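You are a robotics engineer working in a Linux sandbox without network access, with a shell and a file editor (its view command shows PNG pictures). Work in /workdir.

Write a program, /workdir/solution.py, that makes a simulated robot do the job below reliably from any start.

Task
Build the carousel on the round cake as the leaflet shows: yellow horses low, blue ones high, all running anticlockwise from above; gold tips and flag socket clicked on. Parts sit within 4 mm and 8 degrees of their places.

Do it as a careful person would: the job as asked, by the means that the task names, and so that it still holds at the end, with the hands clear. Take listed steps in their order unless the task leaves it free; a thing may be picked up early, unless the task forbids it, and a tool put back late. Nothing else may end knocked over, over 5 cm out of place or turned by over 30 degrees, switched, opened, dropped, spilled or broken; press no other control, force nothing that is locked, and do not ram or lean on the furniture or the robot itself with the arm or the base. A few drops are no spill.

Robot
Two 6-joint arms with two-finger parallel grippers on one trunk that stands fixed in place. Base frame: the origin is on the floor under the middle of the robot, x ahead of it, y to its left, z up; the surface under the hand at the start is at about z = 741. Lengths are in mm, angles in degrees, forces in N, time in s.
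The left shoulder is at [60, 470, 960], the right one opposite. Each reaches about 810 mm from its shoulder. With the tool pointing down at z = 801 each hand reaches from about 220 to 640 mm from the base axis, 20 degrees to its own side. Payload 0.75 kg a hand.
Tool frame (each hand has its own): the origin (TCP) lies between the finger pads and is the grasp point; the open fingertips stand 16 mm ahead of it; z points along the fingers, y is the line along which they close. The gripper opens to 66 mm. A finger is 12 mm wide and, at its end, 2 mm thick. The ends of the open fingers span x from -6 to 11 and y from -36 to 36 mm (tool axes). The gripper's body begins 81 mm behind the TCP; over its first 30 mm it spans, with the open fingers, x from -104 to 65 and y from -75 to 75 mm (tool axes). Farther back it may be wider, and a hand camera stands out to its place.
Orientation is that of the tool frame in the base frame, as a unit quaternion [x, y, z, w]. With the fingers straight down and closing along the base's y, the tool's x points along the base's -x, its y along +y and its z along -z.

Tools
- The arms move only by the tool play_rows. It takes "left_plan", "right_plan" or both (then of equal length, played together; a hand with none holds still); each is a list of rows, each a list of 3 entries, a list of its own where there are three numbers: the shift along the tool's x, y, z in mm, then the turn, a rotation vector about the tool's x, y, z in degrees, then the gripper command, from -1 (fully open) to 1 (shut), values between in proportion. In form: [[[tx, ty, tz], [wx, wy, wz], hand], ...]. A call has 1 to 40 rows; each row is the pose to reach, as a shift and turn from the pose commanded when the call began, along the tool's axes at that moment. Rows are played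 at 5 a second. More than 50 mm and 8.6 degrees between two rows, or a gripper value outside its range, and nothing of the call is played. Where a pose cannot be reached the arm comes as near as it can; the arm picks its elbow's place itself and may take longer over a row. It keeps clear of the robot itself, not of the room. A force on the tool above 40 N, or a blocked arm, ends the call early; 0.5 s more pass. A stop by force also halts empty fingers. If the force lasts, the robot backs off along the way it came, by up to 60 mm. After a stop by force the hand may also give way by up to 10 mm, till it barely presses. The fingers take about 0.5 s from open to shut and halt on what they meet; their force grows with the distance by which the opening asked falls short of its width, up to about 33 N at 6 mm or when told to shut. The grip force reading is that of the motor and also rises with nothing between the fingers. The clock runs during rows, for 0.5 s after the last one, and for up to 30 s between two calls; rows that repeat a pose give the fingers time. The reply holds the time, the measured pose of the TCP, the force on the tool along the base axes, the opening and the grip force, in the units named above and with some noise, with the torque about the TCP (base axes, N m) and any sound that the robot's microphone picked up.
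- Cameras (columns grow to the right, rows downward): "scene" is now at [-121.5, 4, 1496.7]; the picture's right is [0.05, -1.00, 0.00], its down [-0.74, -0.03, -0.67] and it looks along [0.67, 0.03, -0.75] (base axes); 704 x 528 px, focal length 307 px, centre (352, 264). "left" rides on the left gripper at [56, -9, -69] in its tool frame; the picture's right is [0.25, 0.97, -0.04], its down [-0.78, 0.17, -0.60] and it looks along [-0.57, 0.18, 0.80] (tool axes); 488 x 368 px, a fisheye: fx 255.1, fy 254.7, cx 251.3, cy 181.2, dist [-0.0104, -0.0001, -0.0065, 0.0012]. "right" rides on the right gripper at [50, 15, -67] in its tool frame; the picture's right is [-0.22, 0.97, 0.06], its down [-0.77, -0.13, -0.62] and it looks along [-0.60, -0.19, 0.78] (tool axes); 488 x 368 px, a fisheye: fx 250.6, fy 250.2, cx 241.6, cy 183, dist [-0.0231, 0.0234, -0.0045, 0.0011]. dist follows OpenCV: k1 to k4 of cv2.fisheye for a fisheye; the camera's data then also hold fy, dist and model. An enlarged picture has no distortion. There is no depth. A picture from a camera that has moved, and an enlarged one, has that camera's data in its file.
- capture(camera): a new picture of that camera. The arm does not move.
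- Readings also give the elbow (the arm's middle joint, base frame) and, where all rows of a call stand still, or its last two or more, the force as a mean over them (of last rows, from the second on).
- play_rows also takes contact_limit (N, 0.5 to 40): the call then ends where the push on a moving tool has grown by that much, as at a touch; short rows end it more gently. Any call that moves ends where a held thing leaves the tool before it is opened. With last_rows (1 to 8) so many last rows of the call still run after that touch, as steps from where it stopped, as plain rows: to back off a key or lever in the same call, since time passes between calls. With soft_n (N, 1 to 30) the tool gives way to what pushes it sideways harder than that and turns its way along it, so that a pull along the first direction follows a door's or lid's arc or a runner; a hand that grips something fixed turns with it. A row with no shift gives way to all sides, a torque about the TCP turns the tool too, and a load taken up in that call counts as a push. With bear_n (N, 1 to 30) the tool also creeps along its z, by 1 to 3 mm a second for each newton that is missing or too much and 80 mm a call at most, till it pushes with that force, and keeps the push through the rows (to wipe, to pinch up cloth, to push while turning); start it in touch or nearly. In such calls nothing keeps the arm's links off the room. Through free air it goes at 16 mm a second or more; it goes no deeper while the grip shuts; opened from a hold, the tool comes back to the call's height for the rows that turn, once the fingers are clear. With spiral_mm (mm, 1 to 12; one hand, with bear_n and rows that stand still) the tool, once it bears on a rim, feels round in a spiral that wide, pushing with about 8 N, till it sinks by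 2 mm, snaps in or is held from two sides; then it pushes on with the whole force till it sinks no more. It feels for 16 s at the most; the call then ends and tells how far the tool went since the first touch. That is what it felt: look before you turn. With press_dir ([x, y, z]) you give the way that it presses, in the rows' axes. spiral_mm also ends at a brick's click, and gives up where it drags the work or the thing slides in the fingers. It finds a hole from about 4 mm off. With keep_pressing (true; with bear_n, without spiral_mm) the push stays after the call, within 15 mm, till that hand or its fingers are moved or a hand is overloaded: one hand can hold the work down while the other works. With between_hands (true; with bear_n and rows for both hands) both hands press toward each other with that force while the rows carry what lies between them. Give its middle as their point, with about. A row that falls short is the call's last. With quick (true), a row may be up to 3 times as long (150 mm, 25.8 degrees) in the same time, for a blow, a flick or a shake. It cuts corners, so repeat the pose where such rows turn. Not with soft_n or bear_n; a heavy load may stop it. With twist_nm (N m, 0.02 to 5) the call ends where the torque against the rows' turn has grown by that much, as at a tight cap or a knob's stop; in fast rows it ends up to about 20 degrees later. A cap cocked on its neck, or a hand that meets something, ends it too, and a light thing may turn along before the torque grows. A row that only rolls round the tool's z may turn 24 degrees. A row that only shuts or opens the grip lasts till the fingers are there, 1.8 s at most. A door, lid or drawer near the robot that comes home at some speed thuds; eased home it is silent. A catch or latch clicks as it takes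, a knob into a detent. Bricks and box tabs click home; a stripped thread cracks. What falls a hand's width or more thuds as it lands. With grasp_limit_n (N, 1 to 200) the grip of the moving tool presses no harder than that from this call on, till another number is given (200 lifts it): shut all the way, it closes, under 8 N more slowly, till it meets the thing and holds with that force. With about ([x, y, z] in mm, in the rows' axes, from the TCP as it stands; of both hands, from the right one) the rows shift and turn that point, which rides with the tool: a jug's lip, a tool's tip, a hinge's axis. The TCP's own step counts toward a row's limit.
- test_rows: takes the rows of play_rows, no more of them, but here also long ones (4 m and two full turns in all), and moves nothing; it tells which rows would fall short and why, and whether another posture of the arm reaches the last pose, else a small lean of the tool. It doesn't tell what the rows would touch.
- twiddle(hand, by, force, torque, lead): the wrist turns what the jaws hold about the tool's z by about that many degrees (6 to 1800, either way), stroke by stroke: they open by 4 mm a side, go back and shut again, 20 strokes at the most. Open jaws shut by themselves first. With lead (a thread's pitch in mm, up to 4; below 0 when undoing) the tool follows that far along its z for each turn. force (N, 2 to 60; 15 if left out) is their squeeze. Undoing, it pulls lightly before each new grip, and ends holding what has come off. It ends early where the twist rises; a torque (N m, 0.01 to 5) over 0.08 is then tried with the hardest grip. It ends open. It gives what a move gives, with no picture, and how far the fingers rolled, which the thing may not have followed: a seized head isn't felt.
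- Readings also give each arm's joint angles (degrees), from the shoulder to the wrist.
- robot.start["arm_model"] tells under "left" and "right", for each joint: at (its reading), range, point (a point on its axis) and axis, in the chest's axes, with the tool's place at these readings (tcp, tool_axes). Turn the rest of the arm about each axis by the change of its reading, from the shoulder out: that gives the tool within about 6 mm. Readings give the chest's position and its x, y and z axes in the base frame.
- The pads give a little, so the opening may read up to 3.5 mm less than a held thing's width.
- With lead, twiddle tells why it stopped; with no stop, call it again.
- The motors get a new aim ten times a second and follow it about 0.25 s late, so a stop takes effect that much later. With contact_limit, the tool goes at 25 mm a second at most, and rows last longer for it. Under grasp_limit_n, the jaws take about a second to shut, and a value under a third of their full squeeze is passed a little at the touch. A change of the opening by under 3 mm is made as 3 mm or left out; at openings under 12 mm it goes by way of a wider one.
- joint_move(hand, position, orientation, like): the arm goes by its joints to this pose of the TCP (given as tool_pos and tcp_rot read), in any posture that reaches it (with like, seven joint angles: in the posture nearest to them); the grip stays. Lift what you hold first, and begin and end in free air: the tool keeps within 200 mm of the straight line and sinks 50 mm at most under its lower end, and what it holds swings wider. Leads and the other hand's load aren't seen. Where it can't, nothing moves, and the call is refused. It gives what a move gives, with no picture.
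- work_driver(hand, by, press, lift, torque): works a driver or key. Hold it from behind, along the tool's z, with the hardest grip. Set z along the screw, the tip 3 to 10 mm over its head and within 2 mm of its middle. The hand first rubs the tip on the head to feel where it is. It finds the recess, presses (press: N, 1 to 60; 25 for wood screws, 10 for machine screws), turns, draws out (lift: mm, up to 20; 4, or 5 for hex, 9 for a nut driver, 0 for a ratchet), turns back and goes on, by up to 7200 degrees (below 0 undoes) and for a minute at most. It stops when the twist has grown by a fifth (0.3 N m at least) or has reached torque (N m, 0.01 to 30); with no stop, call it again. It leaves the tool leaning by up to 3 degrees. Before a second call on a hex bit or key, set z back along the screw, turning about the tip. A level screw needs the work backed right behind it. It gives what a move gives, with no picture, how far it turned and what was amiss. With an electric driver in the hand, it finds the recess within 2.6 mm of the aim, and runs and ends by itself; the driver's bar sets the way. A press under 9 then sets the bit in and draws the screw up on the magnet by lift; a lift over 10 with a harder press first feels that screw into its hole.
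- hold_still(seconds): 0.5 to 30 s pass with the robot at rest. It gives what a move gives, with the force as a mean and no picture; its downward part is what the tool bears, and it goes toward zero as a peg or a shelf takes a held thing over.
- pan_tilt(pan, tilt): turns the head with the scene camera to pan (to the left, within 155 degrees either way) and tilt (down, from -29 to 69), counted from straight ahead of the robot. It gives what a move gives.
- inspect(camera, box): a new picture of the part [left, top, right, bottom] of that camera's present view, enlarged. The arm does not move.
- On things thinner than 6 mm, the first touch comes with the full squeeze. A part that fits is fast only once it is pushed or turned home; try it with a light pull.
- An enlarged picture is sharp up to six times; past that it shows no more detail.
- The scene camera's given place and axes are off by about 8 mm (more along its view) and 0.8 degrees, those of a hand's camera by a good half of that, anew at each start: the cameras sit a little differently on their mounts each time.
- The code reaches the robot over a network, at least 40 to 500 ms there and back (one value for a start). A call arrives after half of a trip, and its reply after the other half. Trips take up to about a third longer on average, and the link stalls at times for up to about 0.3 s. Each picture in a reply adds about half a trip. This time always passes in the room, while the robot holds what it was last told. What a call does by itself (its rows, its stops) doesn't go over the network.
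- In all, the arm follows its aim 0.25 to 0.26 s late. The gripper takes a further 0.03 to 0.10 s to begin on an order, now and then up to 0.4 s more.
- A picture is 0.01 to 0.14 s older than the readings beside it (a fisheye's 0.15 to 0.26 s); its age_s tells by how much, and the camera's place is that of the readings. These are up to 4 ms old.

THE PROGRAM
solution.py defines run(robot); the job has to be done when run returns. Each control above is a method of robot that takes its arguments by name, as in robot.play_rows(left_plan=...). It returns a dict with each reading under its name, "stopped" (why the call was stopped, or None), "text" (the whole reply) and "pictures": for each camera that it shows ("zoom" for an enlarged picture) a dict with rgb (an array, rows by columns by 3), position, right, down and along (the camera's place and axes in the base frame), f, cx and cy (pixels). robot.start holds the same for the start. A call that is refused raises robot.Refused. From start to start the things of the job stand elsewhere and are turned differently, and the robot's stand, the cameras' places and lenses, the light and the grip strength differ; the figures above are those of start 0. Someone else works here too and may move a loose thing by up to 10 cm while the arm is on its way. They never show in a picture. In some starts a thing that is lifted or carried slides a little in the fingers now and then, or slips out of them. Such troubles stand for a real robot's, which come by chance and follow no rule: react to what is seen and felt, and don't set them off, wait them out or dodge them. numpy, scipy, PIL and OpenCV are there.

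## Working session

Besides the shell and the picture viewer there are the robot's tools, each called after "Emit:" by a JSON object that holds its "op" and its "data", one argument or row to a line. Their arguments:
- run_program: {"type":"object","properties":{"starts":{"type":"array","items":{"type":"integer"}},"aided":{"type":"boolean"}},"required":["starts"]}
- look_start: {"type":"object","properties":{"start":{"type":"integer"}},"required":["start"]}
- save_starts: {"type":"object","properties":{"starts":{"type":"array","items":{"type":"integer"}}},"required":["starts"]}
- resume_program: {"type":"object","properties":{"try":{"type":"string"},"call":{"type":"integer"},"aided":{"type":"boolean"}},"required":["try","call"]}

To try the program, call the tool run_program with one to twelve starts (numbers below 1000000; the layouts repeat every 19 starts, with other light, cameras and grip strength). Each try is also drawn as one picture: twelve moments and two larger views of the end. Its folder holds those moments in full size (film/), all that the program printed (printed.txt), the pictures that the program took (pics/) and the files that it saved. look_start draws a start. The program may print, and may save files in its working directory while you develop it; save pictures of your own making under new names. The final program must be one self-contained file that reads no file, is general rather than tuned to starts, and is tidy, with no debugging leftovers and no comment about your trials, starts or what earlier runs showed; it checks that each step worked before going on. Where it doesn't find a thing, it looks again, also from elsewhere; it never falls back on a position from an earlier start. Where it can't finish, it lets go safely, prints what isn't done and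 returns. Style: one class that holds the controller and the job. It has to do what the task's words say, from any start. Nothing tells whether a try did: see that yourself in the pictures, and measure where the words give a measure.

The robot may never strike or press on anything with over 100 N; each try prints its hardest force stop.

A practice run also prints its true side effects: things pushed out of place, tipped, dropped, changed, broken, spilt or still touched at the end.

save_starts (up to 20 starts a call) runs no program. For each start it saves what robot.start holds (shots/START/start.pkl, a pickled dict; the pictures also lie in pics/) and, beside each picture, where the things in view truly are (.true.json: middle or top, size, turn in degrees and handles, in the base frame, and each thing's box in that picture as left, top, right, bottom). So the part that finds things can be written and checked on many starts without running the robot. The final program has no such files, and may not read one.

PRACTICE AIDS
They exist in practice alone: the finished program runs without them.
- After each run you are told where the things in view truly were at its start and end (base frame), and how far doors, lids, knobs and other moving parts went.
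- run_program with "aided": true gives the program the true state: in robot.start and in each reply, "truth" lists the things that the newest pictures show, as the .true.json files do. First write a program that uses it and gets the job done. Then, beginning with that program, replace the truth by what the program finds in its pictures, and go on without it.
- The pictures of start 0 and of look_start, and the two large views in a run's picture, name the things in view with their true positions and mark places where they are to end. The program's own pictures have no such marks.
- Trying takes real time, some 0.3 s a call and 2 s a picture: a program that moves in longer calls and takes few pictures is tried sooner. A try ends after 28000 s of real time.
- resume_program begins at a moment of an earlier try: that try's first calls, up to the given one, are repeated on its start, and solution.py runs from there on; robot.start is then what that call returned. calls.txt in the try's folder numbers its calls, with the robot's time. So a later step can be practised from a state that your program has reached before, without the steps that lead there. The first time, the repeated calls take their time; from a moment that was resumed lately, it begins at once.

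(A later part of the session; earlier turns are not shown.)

```bash
cd /workdir/runs; cut -c1-150 039_start61/debug.txt | head -90
```

```text
replay differs [np.float64(0.35), np.float64(0.53)]
  rev canopy [ 0.5 -0.8  0.3 -0.  -0.2 -0.7] [0.8 0.9 1. ]
  rev tip [-0.1  0.   1.2  1.  -1.8  0. ] [0.  0.9 0.6]
  rev tip [ 1.5 -3.2  1.1  1.6 -2.5  0. ] [0.8 0.  0.5]
  rev tip [-1.3  0.6  1.1  0.9  0.1  0. ] [0.9 0.9 0.4]
  rev tip [ 1.5  0.9  0.9  0.1  0.2 -0. ] [0.5 0.8 0.7]
  rev socket [-0.1 -0.3  2.3 -0.2  0.  -0. ] [0.7 0.8 0.5]
  rev flag [-0.1 -0.9  0.2 -4.6 -0.3  1.1] [0.9 1.  0.9]
  rev yellow horse [ 1.2 -1.4  1.2  0.1  0.2  1.3] [0.8 1.  0. ]
  rev yellow horse [-0.9  0.   1.  -0.  -0.5  0.1] [0.9 1.  1. ]
  rev blue horse [ 0.1 -1.2  1.3  0.2 -0.2 -0.2] [1.  0.7 0. ]
BAD blue horse [ 0.4  0.4  1.  -0.2 -0.2 -6.9] [0.9 1.  1. ]
CHECKPOINT canopy 1073 1729.2
  o 1078 [ 0.2  0.6  0.8 -0.2 -0.  -7. ] [[0.94 1.  ]] -156.0 -149 [364.4  -3.2 868.3]
  o 1085 [ 0.2  0.7  0.9 -0.2  0.  -7.1] [[0.97 0.99]] -156.0 -149 [386.1   4.3 865.4]
  o 1088 [ 0.1  0.7  0.9 -0.3  0.  -7.1] [[0.97 0.99]] -156.0 -149 [403.4  10.9 865. ]
  o 1091 [-0.   0.7  1.  -0.3 -0.2 -7. ] [[0.95 0.97]] -156.0 -149 [419.5  16.  865.1]
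  o 1094 [ 0.1  0.7  0.9 -0.3 -0.1 -7.1] [[0.97 0.99]] -156.0 -149 [420.7  13.9 865.7]
  o 1097 [ 0.1  0.7  1.  -0.4 -0.1 -7. ] [[0.97 0.98]] -156.0 -149 [421.2  13.  866.7]
  o 1100 [ 0.2  0.5  0.9  0.2  0.2 -7. ] [[0.97 0.99]] -156.0 -149 [422.5  11.1 867.2]
  o 1103 [ 0.5 -0.6  1.2  1.5  0.5 -4.7] [[0.97 0.99]] -153.0 -149 [422.8   8.9 867.2]
  o 1106 [ 0.5 -1.1  1.2  1.4  0.5 -2.8] [[0.96 0.99]] -151.0 -149 [422.4   7.6 867.5]
  o 1109 [ 0.6 -1.5  1.3  0.8  0.8  0.6] [[0.97 1.  ]] -148.0 -149 [422.4   6.1 866.8]
  o 1114 [ 0.3 -1.1  1.3 -0.2  0.1  3.7] [[0.95 1.  ]] -145.0 -149 [363.9  -9.5 865.4]
turned blue horse [ 0.3 -1.1  1.3 -0.2  0.1  3.7] [[0.95 1.  ]] ([450.0, 29.0, 871.0], 0, -145.0, [849.0, 893.0])
CHECKPOINT blue horse 1114 1768.5
== turn yellow horse 8
  o 1121 [ 1.  -1.3  1.  -0.2  0.1 -7.3] [[0.96 0.  ]] 122.0 129 [504.9  91.7 849.3]
  o 1128 [ 1.  -1.2  1.  -0.2  0.1 -7.3] [[0.93 0.  ]] 122.0 129 [511.4  67.9 849. ]
  o 1132 [ 1.1 -1.   0.8 -0.1  0.1 -7.5] [[0.91 0.  ]] 122.0 129 [515.7  49.3 847.9]
  o 1135 [ 0.9 -0.9  0.5  0.1  0.2 -7.5] [[0.93 0.  ]] 122.0 129 [519.2  35.  846.5]
  o 1138 [ 0.8 -0.8  0.5  0.4  0.3 -7.6] [[0.96 0.  ]] 122.0 129 [518.1  33.4 847.3]
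  o 1141 [ 0.7 -0.8  0.5  0.5  0.1 -6.6] [[0.95 0.  ]] 123.0 129 [516.8  33.6 848.3]
  o 1144 [ 0.6 -0.8  0.2  0.3  0.1 -5.8] [[0.95 0.  ]] 124.0 129 [516.3  33.9 848.5]
  o 1147 [ 0.4 -1.   0.5  0.3 -0.  -3.9] [[0.87 0.  ]] 126.0 129 [515.9  33.2 850.3]
  o 1150 [ 0.4 -1.   0.5  0.3  0.1 -3.7] [[0.89 0.  ]] 126.0 129 [515.9  33.1 850.3]
  o 1153 [ 0.4 -1.   0.5  0.3 -0.1 -3.3] [[0.87 0.  ]] 127.0 129 [515.6  33.4 849.5]
  o 1156 [ 0.4 -1.   0.5  0.4  0.1 -3.2] [[0.88 0.  ]] 127.0 129 [515.6  33.3 849.6]
  o 1159 [ 0.4 -0.9  0.4  0.3  0.2 -3. ] [[0.89 0.  ]] 127.0 129 [515.7  33.3 849.6]
  o 1162 [ 0.4 -0.9  0.4  0.3  0.2 -3. ] [[0.88 0.  ]] 127.0 129 [515.7  33.3 849.6]
  o 1167 [ 0.6 -1.2  0.8 -0.1  0.2 -1.5] [[0.97 0.  ]] 128.0 129 [503.   93.4 847.7]
turned yellow horse [ 0.6 -1.2  0.8 -0.1  0.2 -1.5] [[0.97 0.  ]] ([533.0, 8.0, 852.0], 0, 128.0, [830.0, 874.0])
CHECKPOINT yellow horse 1167 1823.0
== turn yellow horse -8
  o 1173 [ 0.3 -1.   0.6 -0.1  0.2  6.5] [[0.97 0.  ]] 128.0 121 [502.3  92.4 845.6]
  o 1176 [ 0.2 -1.   0.7 -0.1  0.2  6.5] [[0.97 0.  ]] 128.0 121 [508.1  68.1 847.1]
  o 1179 [ 0.2 -1.   0.8 -0.   0.1  6.4] [[0.96 0.  ]] 128.0 121 [511.8  48.9 846. ]
  o 1183 [ 0.  -1.   0.4 -0.   0.2  6.2] [[0.87 0.  ]] 128.0 121 [516.3  33.2 847.3]
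  o 1186 [ 0.1 -0.9  0.2  0.   0.2  6.4] [[0.84 0.  ]] 128.0 121 [519.3  34.8 846.7]
  o 1189 [ 0.  -0.9  0.6 -0.   0.2  6.3] [[0.87 0.  ]] 128.0 121 [521.2  36.1 845.5]
  o 1192 [ 0.  -1.   0.4 -0.1  0.3  3.2] [[0.81 0.  ]] 126.0 121 [523.2  37.6 844.9]
  o 1195 [ 0.3 -0.8  0.6  0.   0.3  0.7] [[0.8 0. ]] 122.0 121 [524.3  38.3 845.7]
  o 1200 [ 0.2 -1.   0.1  0.2  0.1 -0. ] [[0.9 0. ]] 122.0 121 [502.   92.9 846.2]
turned yellow horse [ 0.2 -1.   0.1  0.2  0.1 -0. ] [[0.9 0. ]] ([533.0, 8.0, 852.0], 0, 122.0, [830.0, 874.0])
CHECKPOINT yellow horse 1200 1861.0
== turn yellow horse 8
  o 1206 [-1.1  0.4  0.9  0.  -0.1 -7.6] [[0.95 1.  ]] -58.0 -51 [365.2   9.5 849.6]
  o 1212 [-1.1  0.3  1.  -0.  -0.1 -7.7] [[0.96 1.  ]] -58.0 -51 [381.7  -3.9 849.1]
  o 1215 [-1.1  0.3  1.1  0.  -0.1 -7.7] [[0.98 1.  ]] -58.0 -51 [395.1 -17.1 849.2]
  o 1218 [-0.9  0.3  0.8  0.  -0.2 -7.7] [[0.94 0.99]] -58.0 -51 [406.3 -28.  849.3]
  o 1221 [-0.9  0.3  0.9  0.1 -0.4 -7.7] [[0.93 0.96]] -58.0 -51 [405.6 -30.1 850.5]
  o 1224 [-1.1  0.4  1.1  0.2 -0.7 -7.6] [[0.95 1.  ]] -58.0 -51 [404.9 -32.1 851.5]
  o 1227 [-1.2  0.   1.   0.1 -0.2 -5.2] [[0.95 0.97]] -56.0 -51 [404.3 -33.4 852.1]
  o 1230 [-1.2 -0.1  1.   0.3 -0.2 -3. ] [[0.9  0.97]] -54.0 -51 [404.2 -34.8 853.2]
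  o 1233 [-1.1 -0.4  1.   0.  -0.1 -2.2] [[0.93 0.97]] -53.0 -51 [403.3 -34.8 852.7]
  o 1236 [-1.1 -0.3  1.  -0.  -0.2 -2.1] [[0.93 0.98]] -53.0 -51 [403.6 -35.  852.6]
  o 1239 [-1.1 -0.3  0.9  0.  -0.1 -2. ] [[0.93 0.97]] -53.0 -51 [403.5 -35.1 852.7]
  o 1245 [-1.3 -0.4  1.2  0.1 -0.4 -0.1] [[0.97 0.95]] -51.0 -51 [360.1   8.3 849.5]
turned yellow horse [-1.3 -0.4  1.2  0.1 -0.4 -0.1] [[0.97 0.95]] ([427.0, -55.0, 852.0], 0, -51.0, [830.0, 874.0])
CHECKPOINT yellow horse 1245 1908.8
== turn yellow horse -8
  o 1251 [-1.1 -0.3  1.   0.1 -0.5  8.2] [[0.95 0.94]] -51.0 -59 [355.9   3.2 848. ]
  o 1255 [-1.3 -0.3  1.3  0.1 -0.5  8. ] [[0.93 0.95]] -51.0 -59 [374.2 -12.8 849. ]
  o 1259 [-1.4 -0.2  1.5  0.2 -0.4  8. ] [[0.87 0.94]] -51.0 -59 [388.5 -23.6 848. ]
  o 1262 [-1.2 -0.3  1.2  0.1 -0.5  8.1] [[0.9  0.94]] -51.0 -59 [402.2 -30.4 848.2]
  o 1265 [-1.3 -0.4  1.3  0.2 -0.1  8.1] [[0.83 0.92]] -51.0 -59 [403.3 -27.7 846.2]
  o 1268 [-1.1 -0.3  1.2  0.1 -0.4  7.9] [[0.9  0.91]] -51.0 -59 [405.  -26.8 846.2]
  o 1271 [-0.5 -0.2  1.6  0.2 -0.2  3.8] [[0.89 0.92]] -55.0 -59 [407.2 -25.7 846.8]
  o 1274 [-0.3 -0.2  1.8  0.1 -0.5  2.1] [[0.9  0.91]] -57.0 -59 [408.2 -25.4 846.9]
  o 1277 [-0.1 -0.2  1.7  0.2 -0.3  2.2] [[0.89 0.93]] -57.0 -59 [408.3 -25.5 847. ]
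  o 1280 [-0.1 -0.2  1.7  0.2 -0.2  2.1] [[0.86 0.91]] -57.0 -59 [408.6 -25.7 847. ]
  o 1283 [-0.1 -0.   1.9  0.4 -0.4  1.4] [[0.86 0.91]] -58.0 -59 [410.1 -25.9 847.3]
  o 1287 [-0.  -0.1  2.2  0.  -0.2 -2.1] [[0.95 0.91]] -61.0 -59 [357.7   5.9 848.8]
turned yellow horse [-0.  -0.1  2.2  0.  -0.2 -2.1] [[0.95 0.91]] ([430.0, -54.0, 852.0], 0, -61.0, [830.0, 874.0])
CHECKPOINT yellow horse 1287 1952.7
 JUDGE colu r0 a-31 z89 t0 | pole r61 a1 z71 t1 | spac r61 a-1 z39 t0 | hors r60 a1 z68 t0 y-2 | pole r61 a-1 z71 t2 | spac r62 a0 z49 t0 | hors r60 a
```

```bash
cd /workdir; ls; wc -l src/*.py; cat src/q_work.py
```

```text
__pycache__
dev
pics
runs
shots
solution.py
src
start0
tmp
   165 src/a_geom.py
   164 src/b_pics.py
   107 src/c_shapes.py
   213 src/d_fit.py
    56 src/e_room.py
    56 src/f_holds.py
   283 src/m_ctl.py
   105 src/n_travel.py
   251 src/o_survey.py
   182 src/p_plan.py
   461 src/q_work.py
     3 src/z_run.py
  2046 total

    # ------------------------------------------------------------ taking a part and putting it down

    def settle(self, arm, T, tolerance):
        """Steps toward the pose T, which is that of the held part if there is one, until it is near enough."""
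        grasp = arm.grasp if arm.held else np.eye(4)
        for _ in range(5):
            self.step(arm, T @ inv(grasp))
            if norm(difference(T, arm.T @ grasp)[:3] / tolerance) < 1:
                break

    def carry_to(self, arm, T, **options):
        self.step(arm, T @ inv(arm.grasp), **options)

    def in_hand(self, arm, slack):
        """How the held part may be off between the pads; if it slides, it does so downward."""
        pivot = shift(*(arm.T @ PAD)[:3, 3]) @ frame(UP, np.cross(arm.T[:3, 1], UP))
        return freedom([arm.held], pivot, (1.2 * min(slack, 1.5), 0.4, 1.2 * slack), (1.2, 2.5 * slack, 1.2))

    def look_at_part(self, arm, part):
        """Measures a part from close by, and makes sure that no other pose explains the picture better."""
        quality = self.observe([arm], [part], [self.looseness(part)], self.points_of(part), 10)[0, 0]
        if quality < 0.7 and not part.seated:
            self.parts = without(self.parts, part)
            rivals = self.spot(self.shoot(arm, self.points_of(part), 70), part.kind, True)
            rivals = [rival for rival in rivals if rival.quality > quality + 0.1
                      and (rival.T[:3, 2] @ part.T[:3, 2] < 0.98 or norm(self.middle(rival) - self.middle(part)) > 4)]
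            if quality < 0.5 or rivals:
                self.lose(part)
                self.adopt(rivals, 1)
                raise RuntimeError(f"the {part.kind} is not where it was seen")
            self.parts.append(part)

    def look_in_hand(self, arm):
        """Measures how the part sits between the pads; False if it cannot be made out."""
        part, grasp, fits = arm.held, arm.grasp, [(0.55, arm.grasp)]
        for slack in (1, 3, 8):
            quality = self.observe([arm], [part], [self.in_hand(arm, slack)], self.points_of(part), 8 * slack)[0, 0]
            fits.append((quality - (slack - 1) / 70, arm.grasp))
            arm.grasp, part.T = grasp, arm.T @ grasp
            if quality > (0.8 if self.height(part.kind) > 100 else 0.55):
                break
        quality, arm.grasp = max(fits, key=lambda fit: fit[0])
        part.T = arm.T @ arm.grasp
        return quality > 0.55

    def grip(self, part, reach):
        """Comes down on the part, looking twice, and closes the fingers on it."""
        arm, hold, part.T = reach.arm, reach.hold, reach.T
        arm.hold = self.last_hold = hold
        self.open_to(arm, max(50, hold.width + 10))
        self.travel(arm, self.reading_for(arm, shift(z=HOVER) @ part.T @ hold.T))
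        self.look_at_part(arm, part)
        self.open_to(arm, hold.width + 10)
        self.step(arm, shift(z=25) @ part.T @ hold.T)
        self.step(arm, shift(z=6) @ part.T @ hold.T)
        self.look_at_part(arm, part)
        self.settle(arm, part.T @ hold.T, (1.2, 1.2, 1.5))
        self.open_to(arm, 0, grasp_limit_n=SQUEEZE.get(part.kind, 22))
        if arm.opening < 1 or abs(arm.opening + 1.6 - hold.width) > max(3, hold.width / 8):
            self.open_to(arm, hold.width + 10)
            if not part.seated:
                self.lose(part)
            raise RuntimeError(f"the fingers did not close on the {part.kind}")
        arm.held, arm.grasp, arm.least_opening = part, inv(arm.T) @ part.T, max(1, arm.opening - 4)
        arm.grasp[1, 3] -= (arm.grasp @ hold.T @ PAD)[1, 3]

    def take(self, part, reach):
        self.grip(part, reach)
        part.mouth, part.askew, part.mishaps, part.origin = None, False, 0, nudged(part.T, -reach.arm.bias)
        self.step(reach.arm, shift(z=HOVER) @ reach.arm.T, learn=False)

    def let_go(self, arm):
        arm.held = None
        self.open_to(arm, arm.hold.width + 10)
        self.withdraw(arm)

    @staticmethod
    def slide(arm, hold):
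        """How far the held part is from a hold; up to 1, that changes little for the hand."""
        return norm(difference(arm.grasp @ hold.T @ PAD, PAD) / [4, 4, 4, 6, 6, 6])

    def present_hold(self, arm):
        """The hold as it was planned or, if the part has slid far in the fingers, as it is."""
        return arm.hold if self.slide(arm, arm.hold) < 1 else Record(T=inv(arm.grasp), width=arm.hold.width, cost=0)

    def put_down(self, arm, at_seat):
        """Sets the held part down: best on a spot from which it can go on to its seat, at worst where it was taken."""
        part, hold, best = arm.held, self.present_hold(arm), Record(cost=np.inf)
        for site in self.stages(part, at_seat)[0]:
            site.drops = (0, 4, 10, 20)
            reach = self.best_reach(arm, hold, site)
            reach.cost += min(site.onward, 200) + getattr(reach, "drop", 0)
            best = min(best, reach, key=lambda choice: choice.cost)
        if best.cost == np.inf:
            site = self.site_of_part(self.new_part(part.kind, part.origin), self.maps(part))
            site.poses = [part.origin]
            best = self.best_reach(arm, hold, site)
        require(best.cost < np.inf, f"there is no free spot for the {part.kind}")
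        T = shift(z=best.drop) @ best.T
        self.travel(arm, self.reading_for(arm, shift(z=30) @ T @ inv(arm.grasp)))
        self.look_in_hand(arm)
        self.settle(arm, shift(z=24) @ T, (1, 1, 5))
        self.carry_to(arm, shift(z=8) @ T, learn=False, stride=4)
        self.carry_to(arm, shift(z=-1.5) @ T, learn=False, stride=3)
        part.T = shift(*(part.T - T)[:2, 3]) @ best.T
        self.let_go(arm)

    # ------------------------------------------------------------ fitting a part

    def top_of(self, part):
        return apply(part.T, UP * max(piece.points[:, 2].max() for piece in part.pieces))

    def sway(self, seat, slack):
        """How a seat's guide may be off. One that is nearly all covered stays as it was last seen."""
        guide = seat.guide.part
        capped = any(arm.held and norm(arm.held.T[:3, 3] + 5 * UP - self.top_of(guide)) < 6 for arm in self.arms)
        scope = 0.15 if seat.kind == "canopy" else 0.3 if capped and seat.kind in CLICKED else 1
        tall = self.top_of(guide)[2] > self.cake.T[2, 3] + 20
        lean, lift = (1.0, slack ** 2) if tall else (0.2, 1)
        return freedom([guide], shift(*guide.T[:2, 3], self.cake.T[2, 3] - 15),
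                       0.4 * scope * np.array([1, 1, lift]), (lean * scope, lean * scope, 0))

    def look_at_joint(self, seat, reach):
        """Measures the held part and its guide. Gives the part's foot as seen from the guide's top."""
        arm, part, guide = reach.arm, reach.arm.held, seat.guide.part
        eyes = [arm, self.other(arm)] + [None] * (reach.blind or seat.kind in ("column", "pole", "canopy"))
        is_pole, last_seen = seat.kind == "pole", guide.T
        for slack in (1, 3, 8) if is_pole else (1, 3):
            points = np.r_[[self.top_of(guide) - 10 * UP], self.points_of(part)[self.skins[part.kind][:, 2] < 55]]
            seen, guide_seen = self.observe(eyes, [part, guide], [self.in_hand(arm, slack), self.sway(seat, slack)], points, 10 * slack) > 0.55
            if norm((self.top_of(guide) - seat.T[:3, 3])[:2]) > GUIDE_PLAY:
                guide.T = last_seen
                break
            is_sure = seen[1] and seen.sum() > 1 or slack > 1 and seen[is_pole:].any()
            if is_sure and (guide_seen.any() or part.T[2, 3] < self.top_of(guide)[2]):
                require(self.slide(arm, reach.hold) < 2.5, f"the {part.kind} has slid in the fingers")
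                return part.T[:3, 3] - self.top_of(guide)
        raise RuntimeError(f"the {part.kind} could not be made out over its place")

    def over(self, seat, reach, gap):
        """The pose of the held part with its foot so far above its guide's top: upright, as far as the arm allows."""
        arm, upright = reach.arm, pose(reach.T[:3, :3], self.top_of(seat.guide.part) + gap * UP)
        as_planned = difference(upright @ reach.hold.T, upright @ inv(arm.grasp)) * [0, 0, 0, 1, 1, 1]
        leaning = [nudged(upright, as_planned * share) for share in np.linspace(0, 1, 5)]
        return next((T for T in leaning if joint_room(joints_for(arm.hand, T @ inv(arm.grasp))) > 0), leaning[-1])

    def near_over(self, seat, reach, gap):
        """Like over, but a slight lean is left as it is, since turning the hand unsettles the arm."""
        goal = self.over(seat, reach, gap)
        lean = difference(reach.arm.held.T, goal) * [0, 0, 0, 1, 1, 1]
        allowed = 2 if self.height(seat.kind) < 38 or seat.kind == "flag" else 0.6
        return nudged(goal, lean * allowed / max(norm(lean), allowed))

    def engage(self, seat, reach):
        """Lines the part up with its guide and lowers it until it has entered; a tight fit only has to be centred.

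        After two misses it tries a little to the side."""
        arm, misses, waits, lowered = reach.arm, 0, 0, False
        while misses < 6 and waits < 10:
            aim = circle(1.3 * (misses > 1), 0, 90 * misses)
            offset = self.look_at_joint(seat, reach) - aim
            aside, gap = norm(offset[:2]), offset[2]
            if seat.kind in CLICKED and (self.clicked or aside < 4 and gap < -1.5 or lowered and aside < 1.3):
                return
            if aside < 2 and gap < -3.2 or aside < 4.5 and gap < -4.5:
                return
            if lowered and (gap > -1.5 or aside > 2):
                self.carry_to(arm, self.near_over(seat, reach, 8), learn=False)
                misses, waits, lowered = misses + 1, 0, False
                continue
            lowered = lowered or aside < 0.7 + 0.07 * waits and gap < 7.5
            if lowered:
                self.carry_to(arm, shift(*aim) @ self.near_over(seat, reach, -6.5), learn=False, stride=3)
            else:
                self.settle(arm, shift(*aim) @ self.near_over(seat, reach, 4.5), (0.7, 0.7, 5))
            waits += 1
        raise RuntimeError(f"the {seat.kind} would not go in")

    def lower(self, arm, start, end):
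        """Slides the held part down its guide, a stretch at a time, as long as it follows; a long arm lags more."""
        lag = max(8, norm(end[:3, 3] - SHOULDER[arm.hand]) / 50)
        for share in np.linspace(0, 1, int(abs(start - end)[2, 3] / 25) + 2)[1:]:
            goal = nudged(start, difference(end, start) * share)
            self.carry_to(arm, goal, learn=False, stride=4)
            require((arm.held.T - goal)[2, 3] < lag, f"the {arm.held.kind} stuck on its way down")

    def thread_canopy(self, seat, reach):
        """Brings the canopy's holes over the tops of the poles, however these lean, and lowers it on to them.

        If a pole catches beside its hole, the canopy is stirred round until the pole has found it."""
        arm, tops = reach.arm, np.array([self.top_of(other.part) for other in self.seats if other.kind == "pole"])
        level = pose(reach.T[:3, :3], [*reach.T[:2, 3], tops[:, 2].mean()])

        def placed(x):
            return nudged(level, np.r_[x[:2], 0, 0, 0, x[2]])

        best = least_squares(lambda x: np.r_[cdist(tops, apply(placed(x), RINGS * self.scale)).min(1) ** 2, x[:2]], np.zeros(3)).x
        self.lower(arm, arm.held.T, shift(z=8) @ placed(best))
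        self.look_at_joint(seat, reach)
        self.settle(arm, shift(z=4) @ placed(best), (1, 1, 3))
        down = shift(z=-8) @ placed(best) @ inv(arm.grasp)
        for offsets in [[], *(circle(radius, 1, range(0, 361, 60)) for radius in (2, 3, 4))]:
            for offset in [*offsets, (0, 0, 0)]:
                self.step(arm, shift(*offset) @ down, learn=False, stride=3)
            self.look_at_joint(seat, reach)
            if apply(arm.held.T, RINGS * self.scale)[:, 2].max() < level[2, 3] - 3:
                self.step(arm, shift(z=9 + (reach.T - level)[2, 3]) @ down, learn=False, stride=3)
                return

    def watch(self, arm, target, radius, tool_poses=(), dip=22):
        """Takes a free hand to where it sees the target."""
        post = self.lookout(arm, target, radius, tool_poses, dip)
        if post is None or self.route(arm, post) is None:
            self.clear_hands()
            post = self.lookout(arm, target, radius, tool_poses, dip)
        require(post is not None, f"the {arm.hand} hand found no place to look from")
        self.open_to(arm, 66)
        self.travel(arm, post)

    def insert(self, seat, reach, end):
        arm, self.clicked = reach.arm, False
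        self.engage(seat, reach)
        if seat.kind in CLICKED:
            self.press(arm)
            require(self.clicked or self.look_at_joint(seat, reach)[2] < -1.5, f"the {seat.kind} did not click on")
        elif seat.kind == "canopy":
            self.thread_canopy(seat, reach)
        else:
            self.lower(arm, self.over(seat, reach, -6.5), end)

    def fit(self, seat, reach):
        """Brings the held part to its seat while the other hand watches."""
        arm, part, mark = reach.arm, reach.arm.held, self.top_of(seat.guide.part)
        end = shift(z=reach.drop + 1) @ reach.T
        stops = [T @ inv(arm.grasp) for T in (self.over(seat, reach, 4), self.over(seat, reach, 50), end)]
        target, radius = (mark - 50 * UP, 90) if seat.kind == "canopy" else (mark, 8)
        for _ in range(2):
            self.watch(self.other(arm), target, radius, stops, 35 if seat.kind in ("column", "pole", "flag") else 22)
            if self.route(arm, self.reading_for(arm, self.over(seat, reach, 15) @ inv(arm.grasp))):
                break
            self.clear_hands()
        if reach.blind:
            self.observe([self.other(arm), None], [seat.guide.part], [self.sway(seat, 1)], mark - 10 * UP, 30)
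        self.travel(arm, self.reading_for(arm, self.over(seat, reach, 15) @ inv(arm.grasp)))
        try:
            self.insert(seat, reach, end)
        except RuntimeError:
            if arm.held:
                raise
            self.parts.append(self.lost.pop())  # What slips out here may well have dropped into its seat.
        part.T = seat.T = reach.T
        part.seated, seat.part, seat.checked = True, part, False
        self.let_go(arm)

    # ------------------------------------------------------------ checking

    def check_seat(self, seat):
        """Measures a part that was just fitted, if need be from other places. If it is not there, the seat is empty."""
        part = seat.part
        for slack in (1, 2, 6):
            part.T = seat.T
            eyes = self.arms + [None] * (slack > 1)
            if self.observe(eyes, [part], [self.looseness(part, slack)], self.points_of(part), 8 * slack).max() > 0.6:
                seat.checked = True
                return
            if slack == 1:
                self.clear_hands()
                for arm in self.arms:
                    self.watch(arm, self.middle(part), 15)
        seat.part = None
        self.lose(part)
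        raise RuntimeError(f"the {seat.kind} is not in its place")

    def review(self, seats):
        """Measures the parts in these seats, with the head and the free hands."""
        parts = [seat.part for seat in seats]
        eyes = [arm for arm in self.arms if not arm.held]
        for arm in eyes:
            self.watch(arm, self.cake.T[:3, 3] + 40 * UP, 110)
        self.observe([*eyes, None], parts, [self.looseness(part) for part in parts], np.concatenate(list(map(self.points_of, parts))), 5)
        self.clear_hands()

    def sits_badly(self, seat):
        error = difference(seat.part.T, seat.T)
        return error[2] > 4.5 or not is_round(seat.kind) and abs(error[5]) > 5.5

    def correct(self, seat):
        """Takes hold of a part that sits badly, and presses it home or turns it right."""
        part, right = seat.part, seat.T @ inv(seat.part.T)
        site = self.site_of_part(part, self.maps(part, seat.guide.part))
        reaches = [reach for reach in self.reaches(seat.kind, site)
                   if reach.cost < np.inf and self.ease(reach.arm, right @ reach.T @ reach.hold.T, reach.hold, site) < np.inf]
        require(reaches, f"no hand can set the {seat.kind} right")
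        reach = min(reaches, key=lambda choice: choice.cost)
        self.grip(part, reach)
        self.clicked, seat.checked, reach.T = False, False, right @ reach.T
        try:
            if seat.kind in CLICKED:
                self.press(reach.arm)
            elif seat.kind == "canopy":
                self.thread_canopy(seat, reach)
            else:
                self.carry_to(reach.arm, shift(z=1) @ reach.T, learn=False, stride=3)
        finally:
            self.let_go(reach.arm)

    @staticmethod
    def fork_at(fork, T, distance=0):
        """The tool's pose for a fork round a horse at the pose T, drawn back by a distance."""
        return shift(*apply(T, fork.point) - distance * unit(fork.T[:3, 2] * [1, 1, 0])) @ fork.T

    def choose_fork(self, seat):
        """The roomiest way to set the open fingers round the nose or the tail of a horse under the canopy."""
        horse, roof = seat.part, [other.part for other in self.storeys[1] if other.part]
        site = Record(maps=Record(palm=self.space(roof), fingers=self.space([*roof, horse], True)), rise=0)
        beyond = seat.T @ turn("z", -7 * np.sign(difference(horse.T, seat.T)[5]))
        rim, best = roof[0].pieces[0].points[:, 0].max(), Record(cost=np.inf)
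        for arm, (point, azimuth, tilt) in product(self.arms, HORSE_FORKS):
            fork = Record(arm=arm, point=np.multiply(point, self.scale), width=13, cost=abs(wrapped(azimuth, 180)) / 8,
                          T=tool_at(0, 0, bearing(horse.T[:, 0]) + azimuth, tilt, 7))
            for T in self.fork_at(fork, horse.T), self.fork_at(fork, beyond), self.fork_at(fork, horse.T, FORK_RUN):
                points = apply(inv(roof[0].T) @ T, np.r_[arm.palm_skin, self.finger_points(fork.width + 10)])
                gap = np.maximum(norm(points[:, :2], axis=1) - rim, -points[:, 2]).min()
                fork.cost += self.ease(arm, T, fork, site) + 8 / gap if gap > 3 else np.inf
            best = min(best, fork, key=lambda choice: choice.cost)
        require(best.cost < np.inf, f"no hand can turn the {seat.kind}")
        return best

    def turn_horse(self, seat):
        """Pushes one end of a horse under the canopy across, bit by bit, until the horse runs true."""
        fork = self.choose_fork(seat)
        arm, horse = fork.arm, seat.part

        def look():
            seen = self.observe([arm, None], [horse], [self.looseness(horse)], self.points_of(horse), 10)[0, 0] > 0.6
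            require(seen, f"the {seat.kind} could not be made out")
            return abs(difference(horse.T, seat.T)[5])

        self.open_to(arm, fork.width + 10)
        self.travel(arm, self.reading_for(arm, self.fork_at(fork, horse.T, FORK_RUN)))
        try:
            for distance in (35, 16, 0):
                stroke = 7 + look() / 2
                self.settle(arm, self.fork_at(fork, horse.T, distance), 1.5)
            start = arm.T
            for _ in range(10):
                if look() < 2 or norm((arm.T - start)[:2, 3]) > stroke:
                    break
                self.step(arm, shift(*0.7 * (seat.T - horse.T)[:2, 0] * fork.point[0]) @ arm.T, learn=False, stride=1)
            self.settle(arm, self.fork_at(fork, horse.T), 1.5)
        finally:
            self.step(arm, self.fork_at(fork, horse.T, FORK_RUN), learn=False)
        look()

    # ------------------------------------------------------------ the job

    def advance(self, seat):
        """Takes a part and fits it, or puts it down where it can be taken in a better way."""
        if not any(arm.held for arm in self.arms):
            self.survey()
            if self.missing(seat.kind):
                self.search(seat.kind)
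            self.take(*self.choose(seat))
        arm = next(arm for arm in self.arms if arm.held)
        seen, site = self.look_in_hand(arm), self.site_of_seat(seat)
        reach = self.best_reach(arm, self.present_hold(arm), site)
        patience = 2 * seen + 1 if self.rests(seat.kind, False, 90) else 4 * seen + 1
        if reach.cost < np.inf and arm.held.mishaps < patience:
            arm.held.mishaps += 1
            self.fit(seat, reach)
        else:
            self.put_down(arm, self.costs(seat.kind, [site])[0])

    def fill(self, seat):
        """Works on a seat until its part is seen to sit well. A part that stays a little off is left so."""
        self.setbacks = corrections = 0
        for _ in range(24):
            try:
                if seat.part and not seat.checked:
                    self.check_seat(seat)
                if seat.part and (corrections == 3 or not self.sits_badly(seat)):
                    return
                for arm in self.arms:
                    if arm.held:
                        self.look_in_hand(arm)
                self.clear_hands()
                self.follow_cake()
                if seat.part:
                    corrections += 1
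                    is_covered = "horse" in seat.kind and self.storeys[1][0].part
                    (self.turn_horse if is_covered else self.correct)(seat)
                    continue
                self.advance(seat)
            except (RuntimeError, self.robot.Refused) as trouble:
                print(f"{seat.kind}: {trouble}")
                self.setbacks += 1
                self.last_hold.cost += 2
                if self.setbacks == 9:
                    break
        raise RuntimeError(f"the {seat.kind} could not be fitted")

    def inspect_and_mend(self, seats):
        """Looks over what has been built, and sets right what has been knocked out of true."""
        for self.setbacks in range(3):
            try:
                self.clear_hands()
                self.follow_cake()
                self.review(seats)
                break
            except (RuntimeError, self.robot.Refused) as trouble:
                print(f"review: {trouble}")
        for seat in seats:
            self.fill(seat)

    def prepare(self):
        for _ in range(3):
            try:
                self.calibrate()
                self.build_models()
                self.find_boards()
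                self.list_seats()
                return
            except (RuntimeError, self.robot.Refused) as trouble:
                print(f"looking round: {trouble}")
        raise RuntimeError("the table could not be made out")

    def assemble(self):
        """Builds and looks over both storeys; the horses are looked over twice, since pressing on the poles may turn them."""
        horses = [seat for seat in self.seats if "horse" in seat.kind]
        for storey, also in zip(self.storeys, ([], horses)):
            for seat in storey:
                self.fill(seat)
            self.inspect_and_mend(storey + also)

    def leave(self):
        """Puts down what is still held and takes the hands away."""
        for _ in range(3):
            try:
                self.clear_hands()
                for arm in self.arms:
                    if arm.held:
                        self.put_down(arm, 0)
                        self.clear_hands()
                return
            except (RuntimeError, self.robot.Refused) as trouble:
                print(f"leaving: {trouble}")

    def build(self):
        try:
            self.prepare()
            self.assemble()
        except (RuntimeError, self.robot.Refused) as trouble:
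            print(f"Giving up: {trouble}.")
        if not self.seats:
            print("Not done: nothing has been built.")
            return
        self.leave()
        faults = [f"a {seat.kind} {'sits badly' if seat.part else 'is not fitted'}"
                  for seat in self.seats if not seat.part or self.sits_badly(seat)]
        print(f"Not done: {'; '.join(faults)}." if faults else "The carousel is built.")
```

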